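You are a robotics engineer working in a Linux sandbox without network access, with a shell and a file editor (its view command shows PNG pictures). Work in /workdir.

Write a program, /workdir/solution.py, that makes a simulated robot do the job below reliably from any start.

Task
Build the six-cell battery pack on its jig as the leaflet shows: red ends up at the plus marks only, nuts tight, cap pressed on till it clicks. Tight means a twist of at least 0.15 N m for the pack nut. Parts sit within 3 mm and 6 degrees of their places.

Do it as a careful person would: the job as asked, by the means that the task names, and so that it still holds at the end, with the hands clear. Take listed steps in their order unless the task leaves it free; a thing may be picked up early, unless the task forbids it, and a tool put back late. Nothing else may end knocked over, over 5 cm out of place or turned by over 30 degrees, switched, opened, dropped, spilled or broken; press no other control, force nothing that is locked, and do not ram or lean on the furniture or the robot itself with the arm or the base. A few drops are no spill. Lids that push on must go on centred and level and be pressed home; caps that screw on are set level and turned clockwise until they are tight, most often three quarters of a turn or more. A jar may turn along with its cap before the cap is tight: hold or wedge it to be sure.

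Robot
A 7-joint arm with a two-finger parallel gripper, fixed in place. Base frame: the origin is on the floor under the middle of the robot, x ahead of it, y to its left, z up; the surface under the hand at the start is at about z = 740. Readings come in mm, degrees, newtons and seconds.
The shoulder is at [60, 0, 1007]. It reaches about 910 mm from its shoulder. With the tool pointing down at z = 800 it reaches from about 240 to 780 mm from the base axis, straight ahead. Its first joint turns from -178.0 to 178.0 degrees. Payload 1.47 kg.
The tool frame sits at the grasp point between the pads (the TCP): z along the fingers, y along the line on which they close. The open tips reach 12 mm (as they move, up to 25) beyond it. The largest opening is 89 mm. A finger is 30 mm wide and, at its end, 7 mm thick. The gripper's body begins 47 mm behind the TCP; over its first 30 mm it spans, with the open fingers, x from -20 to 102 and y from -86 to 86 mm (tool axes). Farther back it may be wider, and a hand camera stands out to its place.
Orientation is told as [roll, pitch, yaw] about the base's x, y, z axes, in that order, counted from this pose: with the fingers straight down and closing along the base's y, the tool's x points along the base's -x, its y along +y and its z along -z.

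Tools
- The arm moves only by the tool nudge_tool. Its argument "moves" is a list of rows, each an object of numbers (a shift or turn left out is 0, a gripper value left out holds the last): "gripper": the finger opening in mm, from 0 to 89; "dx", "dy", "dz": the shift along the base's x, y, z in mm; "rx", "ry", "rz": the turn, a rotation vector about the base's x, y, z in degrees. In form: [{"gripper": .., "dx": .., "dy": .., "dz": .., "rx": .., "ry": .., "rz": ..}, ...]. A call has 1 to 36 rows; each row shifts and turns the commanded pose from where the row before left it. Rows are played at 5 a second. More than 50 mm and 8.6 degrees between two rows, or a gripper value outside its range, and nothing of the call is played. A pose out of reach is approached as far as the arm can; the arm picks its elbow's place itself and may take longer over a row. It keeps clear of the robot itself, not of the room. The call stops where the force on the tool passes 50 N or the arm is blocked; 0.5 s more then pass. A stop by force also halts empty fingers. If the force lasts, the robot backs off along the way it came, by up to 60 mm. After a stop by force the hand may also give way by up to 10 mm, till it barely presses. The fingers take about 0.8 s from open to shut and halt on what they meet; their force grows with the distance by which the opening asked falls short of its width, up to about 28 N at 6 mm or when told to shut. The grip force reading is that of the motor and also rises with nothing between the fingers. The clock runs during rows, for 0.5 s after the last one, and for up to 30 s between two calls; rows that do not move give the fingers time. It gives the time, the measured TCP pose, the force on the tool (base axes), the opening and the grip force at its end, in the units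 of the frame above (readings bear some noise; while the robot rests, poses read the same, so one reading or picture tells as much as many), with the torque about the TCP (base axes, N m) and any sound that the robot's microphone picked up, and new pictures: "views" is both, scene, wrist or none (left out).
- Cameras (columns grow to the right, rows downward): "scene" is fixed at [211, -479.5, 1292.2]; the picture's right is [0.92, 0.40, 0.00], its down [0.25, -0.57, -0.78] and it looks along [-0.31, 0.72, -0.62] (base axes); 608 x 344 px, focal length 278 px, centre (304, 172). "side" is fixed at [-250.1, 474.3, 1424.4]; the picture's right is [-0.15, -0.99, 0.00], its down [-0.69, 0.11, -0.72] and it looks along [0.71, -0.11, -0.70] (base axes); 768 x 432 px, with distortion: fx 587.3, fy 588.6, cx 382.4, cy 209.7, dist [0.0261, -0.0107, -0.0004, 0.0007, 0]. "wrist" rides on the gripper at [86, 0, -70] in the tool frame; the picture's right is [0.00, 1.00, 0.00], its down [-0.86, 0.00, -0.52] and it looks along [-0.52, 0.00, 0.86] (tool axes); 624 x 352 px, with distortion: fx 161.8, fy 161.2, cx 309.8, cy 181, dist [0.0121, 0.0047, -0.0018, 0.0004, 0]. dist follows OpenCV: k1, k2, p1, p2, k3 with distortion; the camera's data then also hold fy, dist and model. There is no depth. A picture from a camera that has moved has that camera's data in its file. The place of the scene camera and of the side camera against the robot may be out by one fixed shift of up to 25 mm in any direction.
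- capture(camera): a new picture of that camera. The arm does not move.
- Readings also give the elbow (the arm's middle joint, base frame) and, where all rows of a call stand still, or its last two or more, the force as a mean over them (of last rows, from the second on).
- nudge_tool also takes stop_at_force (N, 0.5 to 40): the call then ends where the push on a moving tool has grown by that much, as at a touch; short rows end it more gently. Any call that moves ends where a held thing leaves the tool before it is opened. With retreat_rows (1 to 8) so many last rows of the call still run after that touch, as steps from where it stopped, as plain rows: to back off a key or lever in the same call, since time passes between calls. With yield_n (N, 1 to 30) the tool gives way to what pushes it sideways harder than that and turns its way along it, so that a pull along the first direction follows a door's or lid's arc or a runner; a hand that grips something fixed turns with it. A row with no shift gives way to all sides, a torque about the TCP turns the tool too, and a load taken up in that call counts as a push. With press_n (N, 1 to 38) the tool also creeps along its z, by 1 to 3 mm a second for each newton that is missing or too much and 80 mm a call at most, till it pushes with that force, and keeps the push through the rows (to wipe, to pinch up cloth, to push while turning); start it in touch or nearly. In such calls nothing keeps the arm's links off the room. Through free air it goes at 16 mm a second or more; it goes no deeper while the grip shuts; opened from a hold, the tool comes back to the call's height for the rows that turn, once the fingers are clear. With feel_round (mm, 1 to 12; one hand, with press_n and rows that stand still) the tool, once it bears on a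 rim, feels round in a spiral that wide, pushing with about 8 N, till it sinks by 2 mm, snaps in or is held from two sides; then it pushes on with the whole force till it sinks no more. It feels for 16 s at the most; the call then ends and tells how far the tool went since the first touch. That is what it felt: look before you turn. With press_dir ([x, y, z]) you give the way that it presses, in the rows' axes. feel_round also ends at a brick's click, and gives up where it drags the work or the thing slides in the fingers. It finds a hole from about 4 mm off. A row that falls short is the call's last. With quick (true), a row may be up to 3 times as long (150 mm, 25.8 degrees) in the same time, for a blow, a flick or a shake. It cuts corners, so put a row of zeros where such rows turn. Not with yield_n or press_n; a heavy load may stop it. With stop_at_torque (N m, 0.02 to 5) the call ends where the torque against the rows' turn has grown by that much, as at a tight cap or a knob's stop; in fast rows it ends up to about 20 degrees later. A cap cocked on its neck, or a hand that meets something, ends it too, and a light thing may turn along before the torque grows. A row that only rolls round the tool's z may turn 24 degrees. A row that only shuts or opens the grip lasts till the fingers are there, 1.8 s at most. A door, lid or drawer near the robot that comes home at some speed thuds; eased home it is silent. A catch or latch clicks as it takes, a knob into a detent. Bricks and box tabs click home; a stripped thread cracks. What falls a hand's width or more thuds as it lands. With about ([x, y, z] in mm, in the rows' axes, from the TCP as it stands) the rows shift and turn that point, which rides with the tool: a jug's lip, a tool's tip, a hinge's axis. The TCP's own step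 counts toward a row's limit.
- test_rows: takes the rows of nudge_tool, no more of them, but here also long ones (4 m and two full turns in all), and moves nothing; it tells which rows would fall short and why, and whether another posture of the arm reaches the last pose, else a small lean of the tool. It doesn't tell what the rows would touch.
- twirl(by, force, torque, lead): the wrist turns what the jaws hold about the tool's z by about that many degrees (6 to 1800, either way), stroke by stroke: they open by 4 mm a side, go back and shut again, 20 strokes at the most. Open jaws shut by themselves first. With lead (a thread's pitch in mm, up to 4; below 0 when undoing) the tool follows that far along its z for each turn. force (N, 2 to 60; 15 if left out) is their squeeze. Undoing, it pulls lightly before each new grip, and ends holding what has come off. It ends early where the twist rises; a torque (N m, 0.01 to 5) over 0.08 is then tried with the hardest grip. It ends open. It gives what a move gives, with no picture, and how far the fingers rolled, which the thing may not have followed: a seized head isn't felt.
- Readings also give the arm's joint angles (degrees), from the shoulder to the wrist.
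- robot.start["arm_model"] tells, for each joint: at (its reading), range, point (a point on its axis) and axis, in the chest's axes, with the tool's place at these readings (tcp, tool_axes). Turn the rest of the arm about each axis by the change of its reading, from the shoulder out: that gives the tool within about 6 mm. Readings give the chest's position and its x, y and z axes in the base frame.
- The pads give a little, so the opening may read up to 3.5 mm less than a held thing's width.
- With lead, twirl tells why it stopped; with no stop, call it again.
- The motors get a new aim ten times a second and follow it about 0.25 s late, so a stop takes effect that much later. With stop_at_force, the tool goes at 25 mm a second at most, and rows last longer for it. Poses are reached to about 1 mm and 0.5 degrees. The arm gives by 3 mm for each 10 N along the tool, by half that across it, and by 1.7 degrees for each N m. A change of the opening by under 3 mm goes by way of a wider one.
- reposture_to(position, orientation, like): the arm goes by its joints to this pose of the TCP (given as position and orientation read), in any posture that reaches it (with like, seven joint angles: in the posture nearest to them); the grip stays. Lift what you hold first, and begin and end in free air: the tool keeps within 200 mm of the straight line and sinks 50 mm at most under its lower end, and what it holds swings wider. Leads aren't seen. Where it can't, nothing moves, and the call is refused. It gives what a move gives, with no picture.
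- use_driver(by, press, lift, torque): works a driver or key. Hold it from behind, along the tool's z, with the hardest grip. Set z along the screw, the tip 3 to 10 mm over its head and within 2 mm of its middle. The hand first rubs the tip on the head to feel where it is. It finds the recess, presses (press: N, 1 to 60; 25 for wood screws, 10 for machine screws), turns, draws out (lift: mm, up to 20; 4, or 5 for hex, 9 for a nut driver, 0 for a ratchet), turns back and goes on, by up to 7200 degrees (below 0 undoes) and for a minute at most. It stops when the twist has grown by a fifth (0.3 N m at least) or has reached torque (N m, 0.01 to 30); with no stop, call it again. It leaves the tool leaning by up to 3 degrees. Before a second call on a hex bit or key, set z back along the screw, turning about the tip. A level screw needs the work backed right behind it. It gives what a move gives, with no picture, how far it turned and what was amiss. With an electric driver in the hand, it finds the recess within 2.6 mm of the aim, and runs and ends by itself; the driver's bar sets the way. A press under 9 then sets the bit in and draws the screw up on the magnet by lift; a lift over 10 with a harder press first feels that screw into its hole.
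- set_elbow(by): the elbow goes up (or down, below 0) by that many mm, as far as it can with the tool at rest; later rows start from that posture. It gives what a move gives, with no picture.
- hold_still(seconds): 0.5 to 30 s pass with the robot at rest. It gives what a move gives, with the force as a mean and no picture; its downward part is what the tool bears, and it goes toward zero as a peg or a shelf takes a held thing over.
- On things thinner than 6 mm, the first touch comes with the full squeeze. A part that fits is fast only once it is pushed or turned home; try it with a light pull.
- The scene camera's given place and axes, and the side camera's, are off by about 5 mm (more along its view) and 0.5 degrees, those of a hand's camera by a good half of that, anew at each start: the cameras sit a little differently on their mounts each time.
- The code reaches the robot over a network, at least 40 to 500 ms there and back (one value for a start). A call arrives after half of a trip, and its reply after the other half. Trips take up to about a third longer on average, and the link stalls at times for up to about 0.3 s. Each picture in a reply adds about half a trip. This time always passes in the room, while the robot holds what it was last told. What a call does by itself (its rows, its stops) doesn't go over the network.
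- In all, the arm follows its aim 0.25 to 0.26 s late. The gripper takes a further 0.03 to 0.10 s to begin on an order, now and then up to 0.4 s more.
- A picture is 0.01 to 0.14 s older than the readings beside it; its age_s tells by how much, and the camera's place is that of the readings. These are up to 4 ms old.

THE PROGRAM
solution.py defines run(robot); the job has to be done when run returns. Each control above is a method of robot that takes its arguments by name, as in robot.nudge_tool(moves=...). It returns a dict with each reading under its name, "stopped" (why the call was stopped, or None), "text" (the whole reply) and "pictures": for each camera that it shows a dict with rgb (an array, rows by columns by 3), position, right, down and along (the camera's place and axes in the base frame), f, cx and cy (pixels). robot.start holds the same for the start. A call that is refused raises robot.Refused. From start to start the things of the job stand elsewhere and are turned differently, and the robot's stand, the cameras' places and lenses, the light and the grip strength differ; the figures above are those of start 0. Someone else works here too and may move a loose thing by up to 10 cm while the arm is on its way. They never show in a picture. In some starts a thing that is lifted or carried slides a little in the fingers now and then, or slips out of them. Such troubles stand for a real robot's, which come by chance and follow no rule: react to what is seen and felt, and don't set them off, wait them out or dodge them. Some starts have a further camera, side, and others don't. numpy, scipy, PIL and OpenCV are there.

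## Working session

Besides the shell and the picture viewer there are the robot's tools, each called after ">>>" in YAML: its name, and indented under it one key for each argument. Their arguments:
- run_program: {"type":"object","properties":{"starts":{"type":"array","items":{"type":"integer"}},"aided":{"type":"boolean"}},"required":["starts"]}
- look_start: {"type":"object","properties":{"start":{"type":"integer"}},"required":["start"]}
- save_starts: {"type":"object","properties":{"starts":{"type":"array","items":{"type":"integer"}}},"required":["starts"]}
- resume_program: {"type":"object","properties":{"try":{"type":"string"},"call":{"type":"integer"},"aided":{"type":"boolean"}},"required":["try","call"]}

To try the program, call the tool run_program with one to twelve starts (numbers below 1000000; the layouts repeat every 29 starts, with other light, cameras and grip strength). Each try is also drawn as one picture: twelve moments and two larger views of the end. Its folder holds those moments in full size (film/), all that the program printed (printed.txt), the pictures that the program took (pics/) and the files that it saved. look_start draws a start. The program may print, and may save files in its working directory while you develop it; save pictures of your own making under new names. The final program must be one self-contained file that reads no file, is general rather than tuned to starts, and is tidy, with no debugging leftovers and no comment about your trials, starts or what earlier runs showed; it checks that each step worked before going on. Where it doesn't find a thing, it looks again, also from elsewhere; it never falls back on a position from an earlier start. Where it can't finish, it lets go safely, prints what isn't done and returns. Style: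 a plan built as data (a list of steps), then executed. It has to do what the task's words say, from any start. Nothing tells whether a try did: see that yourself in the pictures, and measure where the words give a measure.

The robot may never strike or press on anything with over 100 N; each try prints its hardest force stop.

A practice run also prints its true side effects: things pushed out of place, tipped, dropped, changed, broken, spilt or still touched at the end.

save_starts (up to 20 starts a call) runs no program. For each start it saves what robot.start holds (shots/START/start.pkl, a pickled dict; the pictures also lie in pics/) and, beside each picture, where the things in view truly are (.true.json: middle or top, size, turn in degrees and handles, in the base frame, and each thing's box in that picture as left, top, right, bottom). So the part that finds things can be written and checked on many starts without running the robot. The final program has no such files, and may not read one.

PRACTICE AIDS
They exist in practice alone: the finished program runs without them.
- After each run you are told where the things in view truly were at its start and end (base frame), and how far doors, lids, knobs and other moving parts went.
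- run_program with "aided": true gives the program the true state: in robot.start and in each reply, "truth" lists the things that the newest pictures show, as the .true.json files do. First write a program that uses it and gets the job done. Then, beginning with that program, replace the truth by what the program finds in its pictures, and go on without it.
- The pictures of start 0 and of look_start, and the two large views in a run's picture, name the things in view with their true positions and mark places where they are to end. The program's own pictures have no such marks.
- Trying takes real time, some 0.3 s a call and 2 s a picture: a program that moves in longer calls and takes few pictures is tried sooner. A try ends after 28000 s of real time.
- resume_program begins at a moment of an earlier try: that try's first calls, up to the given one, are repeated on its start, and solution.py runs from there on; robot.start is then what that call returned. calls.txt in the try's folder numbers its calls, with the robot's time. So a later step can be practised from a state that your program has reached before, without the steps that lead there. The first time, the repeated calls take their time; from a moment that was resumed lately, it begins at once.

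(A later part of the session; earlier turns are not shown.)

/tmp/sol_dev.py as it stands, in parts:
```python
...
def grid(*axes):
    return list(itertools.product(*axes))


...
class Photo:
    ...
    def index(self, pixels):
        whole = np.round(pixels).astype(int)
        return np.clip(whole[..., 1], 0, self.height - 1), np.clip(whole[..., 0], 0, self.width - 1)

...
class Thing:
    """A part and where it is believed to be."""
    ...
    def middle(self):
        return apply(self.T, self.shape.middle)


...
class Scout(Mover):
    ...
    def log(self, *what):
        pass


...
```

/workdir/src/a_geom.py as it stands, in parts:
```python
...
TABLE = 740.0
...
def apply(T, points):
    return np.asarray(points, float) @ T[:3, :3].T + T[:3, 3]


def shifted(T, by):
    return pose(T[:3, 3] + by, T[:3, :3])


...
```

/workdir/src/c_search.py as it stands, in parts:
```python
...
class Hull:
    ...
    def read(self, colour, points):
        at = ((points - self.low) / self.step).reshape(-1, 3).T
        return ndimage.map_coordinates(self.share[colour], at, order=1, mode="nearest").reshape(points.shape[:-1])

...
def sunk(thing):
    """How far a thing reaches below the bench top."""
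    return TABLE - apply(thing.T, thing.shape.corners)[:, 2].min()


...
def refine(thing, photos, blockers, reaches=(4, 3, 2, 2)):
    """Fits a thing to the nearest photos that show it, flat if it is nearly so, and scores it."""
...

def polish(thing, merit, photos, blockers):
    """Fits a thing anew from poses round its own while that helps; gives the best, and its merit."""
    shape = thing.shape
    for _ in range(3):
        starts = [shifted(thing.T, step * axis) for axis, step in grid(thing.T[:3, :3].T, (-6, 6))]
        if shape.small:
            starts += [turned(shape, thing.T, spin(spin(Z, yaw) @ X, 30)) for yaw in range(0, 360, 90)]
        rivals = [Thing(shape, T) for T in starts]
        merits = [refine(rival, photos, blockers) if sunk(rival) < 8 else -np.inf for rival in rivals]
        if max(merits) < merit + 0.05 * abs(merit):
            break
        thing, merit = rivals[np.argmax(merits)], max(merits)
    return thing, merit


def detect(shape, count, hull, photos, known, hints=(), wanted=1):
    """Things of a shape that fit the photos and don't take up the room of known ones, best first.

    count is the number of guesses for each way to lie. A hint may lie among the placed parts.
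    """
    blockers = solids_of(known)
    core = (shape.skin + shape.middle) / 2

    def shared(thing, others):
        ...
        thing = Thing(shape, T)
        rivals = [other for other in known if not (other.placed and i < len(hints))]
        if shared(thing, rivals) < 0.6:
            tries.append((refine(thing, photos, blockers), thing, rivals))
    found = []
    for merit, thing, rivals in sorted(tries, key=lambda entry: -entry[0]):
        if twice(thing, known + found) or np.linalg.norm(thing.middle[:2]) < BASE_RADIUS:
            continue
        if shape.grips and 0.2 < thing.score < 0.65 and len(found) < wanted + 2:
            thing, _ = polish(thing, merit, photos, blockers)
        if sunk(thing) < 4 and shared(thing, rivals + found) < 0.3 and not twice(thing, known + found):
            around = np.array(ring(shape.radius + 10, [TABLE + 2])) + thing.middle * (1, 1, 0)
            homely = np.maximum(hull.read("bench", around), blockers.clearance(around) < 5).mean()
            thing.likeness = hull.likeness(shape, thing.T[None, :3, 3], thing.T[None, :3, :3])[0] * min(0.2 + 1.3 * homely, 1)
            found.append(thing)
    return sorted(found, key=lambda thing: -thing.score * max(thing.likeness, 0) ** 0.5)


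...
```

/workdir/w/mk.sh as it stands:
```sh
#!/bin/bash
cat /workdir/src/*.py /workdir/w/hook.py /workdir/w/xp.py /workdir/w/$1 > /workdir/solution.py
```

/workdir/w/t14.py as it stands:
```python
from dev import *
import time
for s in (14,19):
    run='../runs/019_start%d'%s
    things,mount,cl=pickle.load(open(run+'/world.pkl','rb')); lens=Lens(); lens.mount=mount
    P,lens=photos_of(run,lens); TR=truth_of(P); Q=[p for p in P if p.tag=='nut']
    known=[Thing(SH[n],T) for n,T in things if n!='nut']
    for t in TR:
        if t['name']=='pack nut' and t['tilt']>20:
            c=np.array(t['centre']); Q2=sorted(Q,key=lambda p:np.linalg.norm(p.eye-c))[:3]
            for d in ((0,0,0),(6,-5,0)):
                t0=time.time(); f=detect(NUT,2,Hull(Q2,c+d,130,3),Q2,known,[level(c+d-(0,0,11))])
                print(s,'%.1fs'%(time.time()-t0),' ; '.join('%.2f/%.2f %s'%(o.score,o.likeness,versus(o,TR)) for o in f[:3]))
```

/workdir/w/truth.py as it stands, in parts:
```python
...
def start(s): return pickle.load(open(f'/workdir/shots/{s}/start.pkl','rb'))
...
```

```bash
cd /workdir && python3 - <<'E'
p='src/c_search.py'; s=open(p).read()
a=s.index("def polish("); b=s.index("def detect(")
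s=s[:a]+'''def polish(thing, merit, photos, blockers):
    """Fits a thing anew from poses round its own, a small one first from all its stances; gives the best."""
    shape = thing.shape
    for attempt in range(3):
        starts = [shifted(thing.T, step * axis) for axis, step in grid(thing.T[:3, :3].T, (-6, 6))]
        if shape.small and attempt < 2:
            floor = np.r_[thing.middle[:2], TABLE + max(-sunk(thing) - 4, 0)]
            starts = [shifted(T, floor) for family in shape.stances for T in family if apply(T, shape.corners)[:, 2].min() < 1]
        rivals = [Thing(shape, T) for T in starts]
        merits = [refine(rival, photos, blockers) if sunk(rival) < 8 else -np.inf for rival in rivals]
        if max(merits) < merit + 0.05 * abs(merit):
            break
        thing, merit = rivals[np.argmax(merits)], max(merits)
    return thing


'''+s[b:]
s=s.replace('''        if shape.grips and 0.2 < thing.score < 0.65 and len(found) < wanted + 2:
            thing, _ = polish(thing, merit, photos, blockers)
''','''        if shape.grips and 0.2 < thing.score < 0.6 and len(found) < (len(hints) if shape.small else wanted + 2):
            thing = polish(thing, merit, photos, blockers)
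''')
open(p,'w').write(s)
E
cd w; python3 t14.py
```

```text
14 9.8s 0.44/0.68 d[-0.5  0.3 -0.7] dyaw -112 tilt 90/90 ; 0.17/0.88 FALSE ; 0.18/0.55 FALSE
14 8.4s 0.31/0.32 d[ 5.7 -3.6  2. ] dyaw 150 tilt 83/90 ; 0.14/0.64 FALSE ; 0.12/0.76 FALSE
19 0.5s 0.61/1.27 d[ 0.6 -0.8  0. ] dyaw 138 tilt 12/14 ; 0.47/1.14 d[1.2 0.  1.1] dyaw 167 tilt 47/49 ; 0.30/0.58 FALSE
19 0.5s 0.63/1.24 d[ 0.7 -0.9 -0. ] dyaw 135 tilt 13/14 ; 0.46/1.09 d[ 1.3 -0.1  0.9] dyaw 164 tilt 51/49 ; 0.24/0.65 FALSE
```

```bash
cd /workdir && python3 - <<'E'
p='src/c_search.py'; s=open(p).read()
a=s.index("def polish("); b=s.index("def detect(")
s=s[:a]+'''def polish(thing, merit, photos, blockers):
    """Fits a thing anew from poses round its own, and a small one from all its stances too; gives the best."""
    shape, idle = thing.shape, 0
    for attempt in range(5):
        starts = [shifted(thing.T, step * axis) for axis, step in grid(thing.T[:3, :3].T, (-6, 6))]
        if shape.small and attempt % 2:
            floor = np.r_[thing.middle[:2], TABLE + max(-sunk(thing) - 4, 0)]
            starts = [shifted(T, floor) for family in shape.stances for T in family if apply(T, shape.corners)[:, 2].min() < 1]
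        rivals = [Thing(shape, T) for T in starts]
        merits = [refine(rival, photos, blockers) if sunk(rival) < 8 else -np.inf for rival in rivals]
        idle += 1
        if max(merits) > merit + 0.05 * abs(merit):
            thing, merit, idle = rivals[np.argmax(merits)], max(merits), 0
        if idle > shape.small or thing.score > 0.65:
            break
    return thing


'''+s[b:]
open(p,'w').write(s)
E
cd w; python3 t14.py; ./mk.sh b1.py
```

```text
14 12.0s 0.44/0.68 d[-0.5  0.3 -0.7] dyaw -112 tilt 90/90 ; 0.17/0.88 FALSE ; 0.18/0.55 FALSE
14 8.5s 0.44/0.70 d[-0.5  0.3 -0.7] dyaw -112 tilt 90/90 ; 0.14/0.64 FALSE ; 0.12/0.76 FALSE
19 0.4s 0.61/1.27 d[ 0.6 -0.8  0. ] dyaw 138 tilt 12/14 ; 0.47/1.14 d[1.2 0.  1.1] dyaw 167 tilt 47/49 ; 0.30/0.58 FALSE
19 0.5s 0.63/1.24 d[ 0.7 -0.9 -0. ] dyaw 135 tilt 13/14 ; 0.46/1.09 d[ 1.3 -0.1  0.9] dyaw 164 tilt 51/49 ; 0.24/0.65 FALSE
```

>>> run_program:
  starts: [14,19,5,26]
  aided: true

```text
start 14: the program ran to its end; ended at 1736 s after 701 calls; force stops 1, the hardest at 50 N; side effects: none; picture: runs/023_start14/film.png
truly, at the start (base frame, mm): cell holder middle [428.0, 518.0, 783.0], turned -41.0 degrees; battery cell middle [170.0, 534.0, 780.0], turned -43.0 degrees; battery cell middle [127.0, 473.0, 775.0], turned -87.0 degrees; battery cell middle [71.0, 520.0, 775.0], turned -116.0 degrees; battery cell middle [244.0, 536.0, 780.0], turned -43.0 degrees; battery cell middle [279.0, 720.0, 775.0], turned -28.0 degrees; battery cell middle [279.0, 574.0, 780.0], turned -43.0 degrees; cell spacer middle [309.0, 360.0, 760.0], turned -48.0 degrees; contact board middle [263.0, 319.0, 763.0], turned -48.0 degrees; pack nut middle [341.0, 404.0, 752.0], turned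 59.0 degrees; pack nut middle [546.0, 449.0, 746.0], turned -36.0 degrees; connector cap middle [427.0, 288.0, 748.0], turned -105.0 degrees; pack parts board middle [286.0, 339.0, 747.0], turned -48.0 degrees; cell stand middle [225.0, 554.0, 750.0], turned -43.0 degrees
truly, at the end (base frame, mm): cell holder middle [379.0, 435.0, 791.0], turned -45.0 degrees; battery cell middle [422.0, 393.0, 787.0], turned 6.0 degrees; battery cell middle [336.0, 477.0, 787.0], turned -34.0 degrees; battery cell middle [405.0, 409.0, 787.0], turned -105.0 degrees; battery cell middle [353.0, 460.0, 787.0], turned 17.0 degrees; battery cell middle [370.0, 443.0, 787.0], turned -95.0 degrees; battery cell middle [387.0, 426.0, 787.0], turned 62.0 degrees; cell spacer middle [379.0, 435.0, 815.0], turned -45.0 degrees; contact board middle [379.0, 435.0, 831.0], turned -45.0 degrees; pack nut middle [341.0, 404.0, 752.0], turned 59.0 degrees; pack nut middle [321.0, 493.0, 832.0], turned 160.0 degrees; connector cap middle [427.0, 288.0, 748.0], turned -105.0 degrees; red plug middle [39.0, 760.0, 747.0], turned -45.0 degrees; white plug middle [11.0, 803.0, 746.0], turned -45.0 degrees; yellow plug middle [67.0, 717.0, 747.0], turned -45.0 degrees; black plug middle [89.0, 668.0, 747.0], turned -45.0 degrees
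the nut wasn't found
Trying to put on the second nut: the nut wasn't found.
Trying to put on the second nut: the nut wasn't found.
Trying to put on the second nut: a move ended early: stopped in row 2: the force on the tool passed its limit at 50 N (the readings are from after the stop); the commanded pose is now the measured one.
Trying to put on the second nut: a move ended early: the pose is out of reach.
Not done: put on the second nut; tighten the second nut; tighten the first nut; make sure that the second nut is still tight; press on the cap; take the hand clear.

start 19: the program ran to its end; ended at 1154 s after 424 calls; force stops 1, the hardest at 50 N; side effects: none; picture: runs/023_start19/film.png
truly, at the start (base frame, mm): cell holder middle [538.0, -56.0, 783.0], turned -78.0 degrees; battery cell middle [372.0, 150.0, 780.0], turned -90.0 degrees; battery cell middle [375.0, 41.0, 775.0], turned -34.0 degrees; battery cell middle [321.0, 160.0, 775.0], turned -28.0 degrees; battery cell middle [423.0, 98.0, 780.0], turned -90.0 degrees; battery cell middle [476.0, 150.0, 780.0], turned -90.0 degrees; battery cell middle [475.0, 98.0, 780.0], turned -90.0 degrees; cell spacer middle [301.0, -78.0, 760.0], turned -91.0 degrees; contact board middle [201.0, -39.0, 751.0], turned 89.0 degrees; pack nut middle [379.0, -148.0, 748.0], turned 124.0 degrees; pack nut middle [466.0, -121.0, 751.0], turned -75.0 degrees; connector cap middle [226.0, -270.0, 748.0], turned 81.0 degrees; cell stand middle [423.0, 124.0, 750.0], turned -90.0 degrees; battery pack leaflet middle [696.0, 50.0, 873.0], turned -93.0 degrees; pack parts board middle [270.0, -78.0, 747.0], turned -91.0 degrees; black plug middle [385.0, 310.0, 747.0], turned -90.0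 degrees
truly, at the end (base frame, mm): cell holder middle [425.0, -60.0, 791.0], turned -90.0 degrees; battery cell middle [426.0, -120.0, 787.0], turned 49.0 degrees; battery cell middle [425.0, 1.0, 787.0], turned -124.0 degrees; battery cell middle [426.0, -96.0, 787.0], turned -119.0 degrees; battery cell middle [425.0, -24.0, 787.0], turned -126.0 degrees; battery cell middle [425.0, -48.0, 787.0], turned -99.0 degrees; battery cell middle [426.0, -72.0, 787.0], turned 171.0 degrees; cell spacer middle [425.0, -60.0, 815.0], turned -90.0 degrees; contact board middle [426.0, -60.0, 830.0], turned -90.0 degrees; pack nut middle [425.0, 22.0, 831.0], turned -61.0 degrees; pack nut middle [425.0, -142.0, 831.0], turned 178.0 degrees; connector cap middle [426.0, -60.0, 835.0], turned 90.0 degrees; pack parts board middle [270.0, -78.0, 747.0], turned -91.0 degrees; cell stand middle [424.0, 124.0, 750.0], turned -90.0 degrees; nut board middle [400.0, -242.0, 747.0], turned -90.0 degrees; battery pack leaflet middle [696.0, 50.0, 873.0], turned -93.0 degrees
Trying to put on the second nut: the fingers shut to 0 mm, which isn't the nut.
Trying to put on the second nut: the fingers shut to 0 mm, which isn't the nut.
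The pack is built.

start 5: the program ran to its end; ended at 282 s after 142 calls; force stops 0; side effects: none; picture: runs/023_start5/film.png
truly, at the start (base frame, mm): cell holder middle [505.0, 554.0, 783.0], turned -53.0 degrees; battery cell middle [277.0, 498.0, 780.0], turned -45.0 degrees; battery cell middle [230.0, 400.0, 775.0], turned -40.0 degrees; battery cell middle [287.0, 602.0, 775.0], turned 176.0 degrees; battery cell middle [351.0, 498.0, 780.0], turned -45.0 degrees; battery cell middle [248.0, 562.0, 775.0], turned 141.0 degrees; battery cell middle [387.0, 535.0, 780.0], turned -45.0 degrees; cell spacer middle [386.0, 331.0, 760.0], turned -37.0 degrees; contact board middle [453.0, 170.0, 752.0], turned 157.0 degrees; pack nut middle [493.0, 321.0, 746.0], turned 168.0 degrees; pack nut middle [616.0, 335.0, 746.0], turned 117.0 degrees; connector cap middle [595.0, 265.0, 747.0], turned -115.0 degrees; red motor arm middle [635.0, 44.0, 770.0], turned -45.0 degrees; yellow motor arm middle [681.0, 90.0, 770.0], turned -45.0 degrees; yellow motor arm middle [727.0, -48.0, 770.0], turned -45.0 degrees; yellow propeller middle [734.0, 143.0, 750.0], turned -47.0 degrees
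truly, at the end (base frame, mm): cell holder middle [463.0, 372.0, 771.0], turned -47.0 degrees; battery cell middle [277.0, 498.0, 780.0], turned -45.0 degrees; battery cell middle [230.0, 400.0, 775.0], turned -40.0 degrees; battery cell middle [287.0, 602.0, 775.0], turned 176.0 degrees; battery cell middle [351.0, 498.0, 780.0], turned -45.0 degrees; battery cell middle [248.0, 562.0, 775.0], turned 141.0 degrees; battery cell middle [387.0, 535.0, 780.0], turned -45.0 degrees; cell spacer middle [386.0, 331.0, 760.0], turned -37.0 degrees; contact board middle [453.0, 170.0, 752.0], turned 157.0 degrees; pack nut middle [493.0, 321.0, 746.0], turned 168.0 degrees; pack nut middle [616.0, 335.0, 746.0], turned 117.0 degrees; connector cap middle [595.0, 265.0, 747.0], turned -115.0 degrees; pack parts board middle [367.0, 306.0, 747.0], turned -37.0 degrees; cell stand middle [332.0, 516.0, 750.0], turned -45.0 degrees; nut board middle [659.0, 272.0, 747.0], turned -42.0 degrees; red motor arm middle [635.0, 44.0, 770.0], turned -45.0 degrees
Trying to put the holder in the jig: a move ended early: the pose is out of reach.
Freeing the hand: a move ended early: the pose is out of reach.
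Freeing the hand: a move ended early: the pose is out of reach.
Freeing the hand: a move ended early: the pose is out of reach.
Freeing the hand: a move ended early: the pose is out of reach.
Trying to put the holder in the jig: a move ended early: the pose is out of reach.
Freeing the hand: a move ended early: the pose is out of reach.
Trying to put the holder in the jig: the holder slipped out.
Trying to put the holder in the jig: the holder can't be gripped where it lies.
Not done: put the holder in the jig; put in cell 1 with its red end up; put in cell 2 with its red end up; put in cell 3 with its red end up; put in cell 1 with its red end down; put in cell 2 with its red end down; put in cell 3 with its red end down; put on the spacer; put on the contact board; put on the first nut; run the first nut down; put on the second nut; tighten the second nut; tighten the first nut; make sure that the second nut is still tight; press on the cap; take the hand clear.

start 26: the program ran to its end; ended at 1060 s after 409 calls; force stops 0; side effects: none; picture: runs/023_start26/film.png
truly, at the start (base frame, mm): 
truly, at the end (base frame, mm): cell holder middle [520.0, 364.0, 791.0], turned -45.0 degrees; battery cell middle [562.0, 322.0, 787.0], turned -118.0 degrees; battery cell middle [511.0, 373.0, 787.0], turned -1.0 degrees; battery cell middle [477.0, 407.0, 787.0], turned -168.0 degrees; battery cell middle [528.0, 356.0, 787.0], turned 162.0 degrees; battery cell middle [545.0, 339.0, 787.0], turned -136.0 degrees; battery cell middle [494.0, 390.0, 787.0], turned -102.0 degrees; cell spacer middle [520.0, 365.0, 815.0], turned -45.0 degrees; contact board middle [520.0, 365.0, 830.0], turned -45.0 degrees; pack nut middle [578.0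, 306.0, 831.0], turned -75.0 degrees; pack nut middle [462.0, 423.0, 831.0], turned -11.0 degrees; connector cap middle [520.0, 365.0, 835.0], turned 135.0 degrees; pack parts board middle [428.0, 237.0, 747.0], turned -41.0 degrees; cell stand middle [370.0, 462.0, 750.0], turned -47.0 degrees; nut board middle [631.0, 218.0, 747.0], turned -45.0 degrees; battery pack leaflet middle [717.0, 609.0, 873.0], turned -50.0 degrees
The pack is built.
```

```bash
cd /workdir; ls -l --time-style=full-iso runs/023_*/notes.txt | awk '{print $7,$9}'; cut -c1-190 runs/023_start5/notes.txt; echo; awk '/second nut/{f=1} f' runs/023_start19/notes.txt | cut -c1-190 | head -40; grep -n -B3 -A3 'twirl.*None' runs/023_start19/notes.txt | head -0
```

```text
21:21:46.955095308 runs/023_start14/notes.txt
21:16:05.491635211 runs/023_start19/notes.txt
21:15:20.112408279 runs/023_start26/notes.txt
21:03:29.212161501 runs/023_start5/notes.txt
#0 t0 === find the jig and the parts
#29 t38 === put the holder in the jig
#33 t67 examine cell at [278.0, 499.0, 781.0]: 0.63/0.95 [278.0, 498.0, 781.0] d[1.1 0.5 1.1] dyaw 0 tilt 180/180 ; 0.37/0.69 [406.0, 427.0, 752.0] FALSE
#38 t77 examine holder at [506.0, 555.0, 784.0]: 0.69/0.62 [506.0, 555.0, 784.0] d[0.6 0.8 0.6] dyaw 180 tilt 0/0
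#38 t77 marks [nan, -0.12, -0.1, -0.11, -0.1, -0.11] [nan, nan, nan, nan, 0.02, 0.61]
#40 t83 marks [nan, -0.12, -0.09, -0.09, -0.09, -0.1] [nan, nan, nan, nan, 0.02, 0.61]
#43 t90 marks [nan, -0.12, -0.09, -0.09, -0.09, -0.1] [0.02, 0.63, 0.02, 0.63, 0.02, 0.61]
#43 t90 move cost 4.2 grasp 0.9 open 48 tilt 12>12 blockers [] goal [485.0, 401.0, 748.0]
#46 t95 standoff 0.73/180
#49 t100 gripped w 29.9 F [0.7, -0.4, -0.5]
#51 t103 !! Trying to put the holder in the jig: a move ended early: the pose is out of reach.
#52 t103 hold 0.59>0.60 d [0.3, 1.2, -0.4] r [0.3, -0.0, -0.0] w 29.9 truth d[0.5 1.2 1. ] dyaw -0 tilt 0/0
#53 t105 !! Freeing the hand: a move ended early: the pose is out of reach.
#54 t105 hold 0.77>0.77 d [-0.1, 0.0, -0.0] r [-0.1, -0.0, -0.0] w 29.9 truth d[0.6 1.5 1.1] dyaw -0 tilt 0/0
#55 t107 !! Freeing the hand: a move ended early: the pose is out of reach.
#56 t107 hold 0.76>0.76 d [-0.5, -0.1, -0.2] r [0.0, 0.1, -0.0] w 29.9 truth d[1.4 0.4 0.9] dyaw -0 tilt 0/0
#57 t109 !! Freeing the hand: a move ended early: the pose is out of reach.
#58 t109 hold 0.74>0.74 d [0.3, 0.1, 0.1] r [0.0, -0.1, 0.0] w 29.9 truth d[1.3 1.4 0.5] dyaw -0 tilt 0/0
#59 t111 !! Freeing the hand: a move ended early: the pose is out of reach.
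#60 t112 !! Trying to put the holder in the jig: a move ended early: the pose is out of reach.
#61 t112 hold 0.75>0.75 d [0.1, -0.1, -0.1] r [-0.1, -0.1, -0.0] w 29.9 truth d[0.8 0.7 1.1] dyaw -0 tilt 0/0
#62 t116 !! Freeing the hand: a move ended early: the pose is out of reach.
#63 t116 hold 0.70>0.70 d [0.1, -0.2, -0.0] r [0.0, 0.0, 0.0] w 29.9 truth d[0.8 1.2 0.5] dyaw -0 tilt 3/3
#65 t122 hold 0.29>0.64 d [-0.7, -1.4, 5.2] r [-0.2, 0.1, -0.0] w 29.9 truth d[0.7 0.3 0.8] dyaw 0 tilt 0/0
#69 t128 lower err [1.6, 0.5, 1.0] F [-0.7, -0.1, 2.1]
#77 t144 examine holder at [667.0, 401.0, 785.0]: 0.57/0.61 [667.0, 401.0, 783.0] d[0.7 1.1 0.4] dyaw -0 tilt 0/0
#77 t144 marks [nan, nan, nan, nan, nan, nan] [-0.08, -0.08, -0.06, -0.08, -0.12, -0.13]
#80 t153 marks [nan, nan, nan, nan, nan, nan] [-0.08, -0.08, -0.06, -0.08, -0.12, -0.13]
#83 t161 marks [nan, nan, nan, nan, nan, nan] [-0.07, -0.08, -0.07, -0.08, -0.11, -0.13]
#83 t161 move cost 3.9 grasp 0.9 open 48 tilt 12>12 blockers [] goal [485.0, 401.0, 748.0]
#85 t165 standoff 0.78/182
#88 t170 gripped w 30.2 F [0.6, -0.3, 0.0]
#92 t179 hold 0.04>0.13 d [1.1, 0.2, 8.2] r [0.1, -21.1, 0.4] w 0.0 truth FALSE
#94 t182 !! Trying to put the holder in the jig: the holder slipped out.
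#101 t195 examine holder at [477.0, 411.0, 814.0]: 0.44/0.51 [464.0, 372.0, 771.0] d[ 0.7  0.2 -0.4] dyaw 180 tilt 86/88
#106 t210 examine holder at [464.0, 372.0, 771.0]: 0.53/0.39 [463.0, 373.0, 772.0] d[0.5 1.1 1.2] dyaw 180 tilt 87/88
#111 t219 examine spacer at [386.0, 332.0, 760.0]: 0.91/0.85 [386.0, 332.0, 760.0] d[0.4 1.1 0.4] dyaw 180 tilt 0/0
#116 t228 examine cell at [388.0, 536.0, 781.0]: 0.70/0.97 [388.0, 535.0, 781.0] d[1.3 0.1 0.9] dyaw 0 tilt 180/180
#120 t236 examine cell at [351.0, 499.0, 781.0]: 0.56/0.88 [351.0, 499.0, 781.0] d[0.3 0.7 0.9] dyaw 0 tilt 180/180
#129 t256 examine nut at [494.0, 322.0, 747.0]: 0.67/1.70 [495.0, 322.0, 746.0] d[1.7 0.9 0.5] dyaw 0 tilt 4/0
#135 t268 examine holder at [463.0, 373.0, 772.0]: 0.58/0.61 [464.0, 373.0, 771.0] d[0.9 0.8 0.3] dyaw 180 tilt 88/88
#135 t268 marks [-0.08, -0.07, -0.08, -0.08, -0.07, -0.07] [nan, nan, nan, nan, nan, nan]
#138 t273 marks [-0.08, -0.07, -0.08, -0.08, -0.07, -0.06] [nan, nan, nan, nan, nan, nan]
#141 t279 marks [-0.08, -0.07, -0.08, -0.08, -0.07, -0.06] [nan, nan, nan, nan, nan, nan]
#141 t279 move none
#141 t279 !! Trying to put the holder in the jig: the holder can't be gripped where it lies.
#142 t282 !! Not done: put the holder in the jig; put in cell 1 with its red end up; put in cell 2 with its red end up; put in cell 3 with its red end up; put in cell 1 with its red end down
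#142 t282 cpu 53.36

#295 t700 === put on the second nut
#304 t720 examine nut at [467.0, -121.0, 752.0]: 0.59/1.54 [467.0, -121.0, 751.0] d[ 1.1 -0.   0.4] dyaw 0 tilt 50/49
#304 t720 move cost 10.8 grasp 5.3 open 42 tilt 15>35 blockers [] goal [427.0, -142.0, 829.0]
#307 t732 standoff 0.76/51
#311 t738 !! Trying to put on the second nut: the fingers shut to 0 mm, which isn't the nut.
#322 t760 examine nut at [467.0, -121.0, 751.0]: 0.63/1.53 [473.0, -115.0, 747.0] d[ 1.1 -0.2  0.7] dyaw 0 tilt 0/0 ; 0.32/1.08 [448.0, -0.0, 755.0] FALSE
#322 t760 move cost 6.9 grasp 3.9 open 42 tilt 12>12 blockers [] goal [427.0, -142.0, 829.0]
#325 t774 standoff 0.72/61
#329 t780 !! Trying to put on the second nut: the fingers shut to 0 mm, which isn't the nut.
#340 t804 examine nut at [473.0, -115.0, 747.0]: 0.70/1.66 [473.0, -111.0, 748.0] d[ 0.8 -0.2  0.1] dyaw 0 tilt 13/13 ; 0.30/0.39 [351.0, -151.0, 751.0] FALSE
#340 t804 move cost 5.3 grasp 3.5 open 42 tilt 13>0 blockers [] goal [427.0, -142.0, 829.0]
#343 t816 standoff 0.76/63
#346 t820 gripped w 24.1 F [0.8, -0.4, -0.4]
#350 t826 hold 0.69>0.69 d [-0.3, 0.2, -0.2] r [0.1, 0.1, -0.0] w 24.1 truth d[1.2 0.3 0.2] dyaw 0 tilt 0/3
#354 t832 lower err [-0.4, -0.2, 0.1] F [-1.7, 0.0, 1.2]
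#357 t835 sits 0.74 off 0.7 lean 0.0 d[ 1.3 -0.2 -0.1] dyaw 0 tilt 0/0
#357 t835 === tighten the second nut
#362 t902 twirl 1060.0 None z 855.4 [[425.0, 22.0, 832.0], [425.0, -142.0, 834.0]]
#365 t972 twirl 1070.0 None z 852.7 [[425.0, 23.0, 832.0], [425.0, -141.0, 831.0]]
#368 t1005 twirl 184.0 the twist at the wrist rose to the torque asked for z 853.2 [[425.0, 23.0, 832.0], [425.0, -142.0, 831.0]]
#374 t1015 sits 0.69 off 1.4 lean 1.9 d[0.6 0.2 0.1] dyaw 0 tilt 2/0
#374 t1015 === tighten the first nut
#379 t1061 twirl 369.0 it turns too hard, or the strokes slip, at about 0.20 N m z 853.8 [[425.0, 22.0, 831.0], [425.0, -142.0, 831.0]]
#385 t1070 sits 0.75 off 0.7 lean 1.3 d[ 1.3 -0.6  0.6] dyaw 0 tilt 1/0
#385 t1070 === make sure that the second nut is still tight
#390 t1091 twirl 11.0 the twist at the wrist rose to the torque asked for z 853.9 [[425.0, 23.0, 831.0], [425.0, -141.0, 831.0]]
#396 t1101 sits 0.70 off 1.2 lean 1.2 d[ 1.  -0.6  0.3] dyaw 0 tilt 1/0
#396 t1101 === press on the cap
#406 t1123 examine cap at [227.0, -270.0, 749.0]: 0.71/0.69 [227.0, -270.0, 748.0] d[ 0.8 -0.4  0.2] dyaw 1 tilt 0/0
#406 t1123 opening -0.08 0.08
#406 t1123 move cost 2.7 grasp 0.5 open 32 tilt 0>0 blockers [] goal [426.0, -60.0, 828.0]
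#408 t1128 standoff 0.84/49
#411 t1132 gripped w 14.0 F [-0.4, -0.1, 0.2]
#415 t1139 hold 0.50>0.52 d [0.2, 0.0, -1.2] r [0.0, -4.1, -0.0] w 14.0 truth d[-0.3 -0.1  1.7] dyaw -0 tilt 4/1
#419 t1146 lower err [-0.5, 0.2, 1.7] F [-0.8, 0.9, 1.5]
#420 t1148 press 14 F [-4.26, 1.91, 12.46] z 858.2 heard snap
#423 t1152 sits 0.80 off 0.4 lean 0.1 d[ 0.6 -0.1  0.8] dyaw -0 tilt 0/0
#423 t1152 === take the hand clear
#424 t1154 !! The pack is built.
#424 t1154 cpu 83.4
```

```bash
cd /workdir && cat > w/cl.py <<'E'
import pickle,sys,numpy as np
L=pickle.load(open('/workdir/runs/%s/log.pkl'%sys.argv[1],'rb'))
idx=eval(sys.argv[2]) if len(sys.argv)>2 else [i for i,(t,r) in enumerate(L) if 'out of reach' in r.get('text','') or ('limit' in (r.get('stopped') or '')) or 'blocked' in (r.get('stopped') or '')]
for i in idx:
    t,r=L[i]
    if 'position' not in r or (r.get('_call',[''])[0]=='capture'): continue
    std=('chest','elbow','truth','force','grasp_f','time_s','position','orient','wrist_t','gripper_w','joint','mean f')
    print('#%d'%i,r.get('_call',[''])[0][:5],r.get('_call',[0,0,0])[2],np.round(r['position']).astype(int).tolist(),np.round(r['orientation']).astype(int).tolist(),'q',np.round(r['joint angles']).astype(int).tolist(),'F',np.round(r['force']).astype(int).tolist(),'w%.0f'%r['gripper_width'],' | '.join(l for l in r['text'].splitlines() if not l.startswith(std))[:170])
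E
python3 w/cl.py 023_start5; echo; python3 w/cl.py 023_start19; echo;  python3 w/cl.py 023_start14; python3 -c "
import pickle; s=pickle.load(open('/workdir/shots/5/start.pkl','rb')); print(s['arm_model']['range'])"
```

```text
#51 nudge 8 [508, 551, 951] [0, 12, -53] q [43, 65, 18, 22, -5, 92, -76] F [1, 0, -1] w30 out of reach, approached as far as the arm can: row 6 (row 6: the arm is stretched; short by 8.0 mm and 0.0 degrees)
#53 nudge 2 [507, 550, 955] [0, 12, -53] q [44, 65, 18, 21, -5, 92, -76] F [0, 1, -1] w30 out of reach, approached as far as the arm can: row 1 (row 1: the arm is stretched; short by 25.0 mm and 0.0 degrees)
#55 nudge 2 [506, 548, 963] [0, 12, -53] q [43, 64, 18, 22, -5, 92, -76] F [0, 0, 0] w30 out of reach, approached as far as the arm can: row 1 (row 1: the arm is stretched; short by 22.0 mm and 0.0 degrees)
#57 nudge 2 [504, 547, 968] [0, 12, -53] q [43, 63, 18, 22, -5, 93, -76] F [0, -1, -1] w30 out of reach, approached as far as the arm can: row 1 (row 1: the arm is stretched; short by 9.0 mm and 0.0 degrees)
#59 nudge 2 [503, 546, 975] [0, 12, -53] q [43, 61, 16, 24, -3, 92, -76] F [0, -1, -1] w30 out of reach, approached as far as the arm can: row 1 (row 1: the arm is stretched; short by 9.0 mm and 0.0 degrees)
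#60 nudge 3 [503, 544, 979] [0, 12, -53] q [43, 61, 16, 24, -3, 93, -76] F [0, 0, -1] w30 out of reach, approached as far as the arm can: row 1 (row 1: the arm is stretched; short by 18.0 mm and 0.0 degrees)
#62 nudge 30 [528, 525, 979] [-1, 9, -72] q [43, 61, 12, 22, -2, 93, -60] F [0, -1, -1] w30 out of reach, approached as far as the arm can: row 4 (row 4: the arm is stretched; short by 11.0 mm and 6.0 degrees)

#328 nudge 2 [479, -116, 778] [0, -12, 175] q [-46, 23, 32, 124, -18, 50, 4] F [0, 0, 1] w0 stops so far: 1, the hardest at 50 N | stopped in row 1: the force on the tool passed its limit at 50 N (the readings are from after the stop); the commanded pose is now 

#699 nudge 8 [26, 778, 815] [-1, 18, -58] q [73, 76, 50, 40, -42, 61, -21] F [-1, 1, 0] w89 stops so far: 1, the hardest at 50 N | stopped in row 2: the force on the tool passed its limit at 50 N (the readings are from after the stop); the commanded pose is now 
#701 nudge 3 [30, 778, 911] [0, 19, -59] q [80, 72, 47, 24, -36, 74, -25] F [1, 0, -1] w89 out of reach, approached as far as the arm can: row 2 (row 2: the arm is stretched; short by 11.0 mm and 0.0 degrees) | stops so far: 1, the hardest at 50 N
[[-175.0, 175.0], [-116.0, 118.0], [-175.0, 175.0], [-3.0, 181.0], [-175.0, 175.0], [-95.0, 178.0], [-175.0, 175.0]]
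```

```bash
cd /workdir && python3 w/cl.py 023_start5 "range(85,95)"; python3 w/cl.py 023_start5 "range(62,66)"; python3 - <<'E'
import pickle
L=pickle.load(open('/workdir/runs/023_start5/log.pkl','rb'))
for i in (62,63,64,65,88,89,90,91,92): print(i,L[i][1]['time_s'],L[i][1].get('heard'),L[i][1].get('grasp_force'),[(t['centre'],t['tilt']) for t in L[i][1].get('truth',[]) if 'holder' in t['name']])
E
grep -n 'examine nut\|!!' runs/023_start14/notes.txt | cut -c1-200 | head -40
```

```text
#86 nudge 5 [663, 400, 790] [0, 12, 180] q [40, 56, -7, 65, -2, 49, 37] F [0, 1, 0] w48 
#87 nudge 4 [662, 401, 774] [0, 12, 180] q [40, 58, -7, 65, -2, 48, 37] F [0, 0, 0] w48 
#88 nudge 2 [662, 401, 775] [0, 12, 179] q [40, 58, -7, 65, -2, 48, 38] F [1, 0, 0] w30 
#89 nudge 6 [661, 402, 801] [0, 12, 179] q [40, 55, -7, 65, -2, 50, 38] F [0, 0, -1] w30 
#90 nudge 6 [661, 401, 925] [0, 12, 179] q [40, 49, -7, 56, -2, 66, 36] F [-1, 0, -1] w30 
#91 nudge 28 [489, 398, 819] [0, 12, -45] q [18, 35, 25, 98, -3, 51, -94] F [0, -1, 0] w0 
#93 nudge 4 [489, 397, 818] [0, 12, -45] q [18, 35, 25, 98, -3, 51, -94] F [-1, -1, 0] w0 stopped in row 1: the held thing left the tool; the commanded pose is now the measured one
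#94 nudge 16 [489, 398, 812] [0, 12, -45] q [18, 36, 25, 98, -3, 50, -94] F [0, 0, 0] w0 stopped in row 6: the force on the tool changed by as much as was asked; the commanded pose now lies on the row's line, as far along as the tool got
#62 nudge 30 [528, 525, 979] [-1, 9, -72] q [43, 61, 12, 22, -2, 93, -60] F [0, -1, -1] w30 out of reach, approached as far as the arm can: row 4 (row 4: the arm is stretched; short by 11.0 mm and 6.0 degrees)
#64 nudge 27 [659, 400, 797] [0, 12, -180] q [41, 55, -8, 66, 0, 50, 36] F [0, -1, -2] w30 
62 115.5 None 27.6 [([527.0, 530.0, 988.0], 3)]
4:#42 t93 examine nut at [537.0, 552.0, 759.0]: 0.40/0.26 [682.0, 451.0, 749.0] FALSE
5:#51 t120 examine nut at [682.0, 451.0, 749.0]: 
6:#67 t164 examine nut at [78.0, 655.0, 748.0]: 0.53/0.70 [13.0, 785.0, 754.0] FALSE ; 0.31/0.52 [-16.0, 750.0, 750.0] FALSE
7:#77 t190 examine nut at [13.0, 785.0, 754.0]: 
8:#112 t267 examine nut at [20.0, 812.0, 748.0]: 0.30/0.89 [19.0, 811.0, 748.0] FALSE
9:#118 t282 examine nut at [19.0, 811.0, 748.0]: 0.30/0.86 [19.0, 810.0, 745.0] FALSE
10:#125 t306 examine nut at [19.0, 810.0, 745.0]: 
11:#134 t331 examine nut at [749.0, 452.0, 758.0]: 
12:#144 t361 examine nut at [7.0, 789.0, 757.0]: 0.34/0.59 [-81.0, 868.0, 759.0] FALSE
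13:#153 t389 examine nut at [-81.0, 868.0, 759.0]: 0.46/0.66 [-83.0, 886.0, 755.0] FALSE
14:#158 t403 examine nut at [-83.0, 886.0, 755.0]: 0.36/0.55 [-82.0, 887.0, 750.0] FALSE
15:#167 t438 examine nut at [539.0, 557.0, 752.0]: 
16:#177 t466 examine nut at [732.0, 407.0, 749.0]: 0.42/0.30 [608.0, 510.0, 759.0] FALSE
17:#187 t492 examine nut at [608.0, 510.0, 759.0]: 0.51/0.40 [739.0, 404.0, 751.0] FALSE
18:#197 t526 examine nut at [739.0, 404.0, 751.0]: 0.35/0.57 [612.0, 271.0, 746.0] FALSE
19:#204 t542 examine nut at [492.0, 107.0, 748.0]: 0.36/0.31 [375.0, 229.0, 755.0] FALSE
20:#211 t557 examine nut at [375.0, 229.0, 755.0]: 
21:#211 t557 !! the nut wasn't found
100:#425 t968 examine nut at [546.0, 449.0, 747.0]: 0.71/1.90 [546.0, 449.0, 746.0] d[-0.4  0.2  0.4] dyaw 0 tilt 0/0
111:#487 t1192 examine nut at [29.0, 808.0, 747.0]: 
112:#496 t1222 examine nut at [-0.0, 796.0, 747.0]: 0.30/0.80 [13.0, 805.0, 744.0] FALSE
113:#501 t1238 examine nut at [13.0, 805.0, 744.0]: 
114:#510 t1268 examine nut at [745.0, 448.0, 763.0]: 
115:#519 t1293 examine nut at [536.0, 554.0, 756.0]: 
116:#526 t1310 examine nut at [547.0, 160.0, 750.0]: 
117:#533 t1332 examine nut at [493.0, 110.0, 750.0]: 
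118:#533 t1332 !! Trying to put on the second nut: the nut wasn't found.
119:#570 t1404 examine nut at [20.0, 812.0, 748.0]: 0.31/0.89 [19.0, 811.0, 748.0] FALSE
120:#576 t1419 examine nut at [19.0, 811.0, 748.0]: 0.45/0.86 [-75.0, 899.0, 751.0] FALSE
121:#585 t1438 examine nut at [-75.0, 899.0, 751.0]: 0.33/0.67 [11.0, 809.0, 755.0] FALSE
122:#594 t1459 examine nut at [-2.0, 777.0, 755.0]: 
123:#603 t1490 examine nut at [753.0, 455.0, 755.0]: 
124:#612 t1516 examine nut at [537.0, 558.0, 752.0]: 
125:#622 t1545 examine nut at [737.0, 404.0, 749.0]: 0.40/0.29 [620.0, 509.0, 750.0] FALSE
126:#631 t1569 examine nut at [620.0, 509.0, 750.0]: 0.40/0.43 [755.0, 401.0, 747.0] FALSE
127:#640 t1598 examine nut at [755.0, 401.0, 747.0]: 0.45/0.55 [773.0, 440.0, 758.0] FALSE ; 0.47/0.26 [716.0, 447.0, 753.0] FALSE
128:#647 t1612 examine nut at [795.0, 688.0, 751.0]: 
129:#647 t1612 !! Trying to put on the second nut: the nut wasn't found.
130:#684 t1686 examine nut at [20.0, 812.0, 748.0]: 0.31/0.87 [19.0, 811.0, 747.0] FALSE
131:#690 t1702 examine nut at [19.0, 811.0, 747.0]: 0.30/0.83 [18.0, 811.0, 747.0] FALSETraceback (most recent call last):
  File "<stdin>", line 3, in <module>
KeyError: 'time_s'
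```

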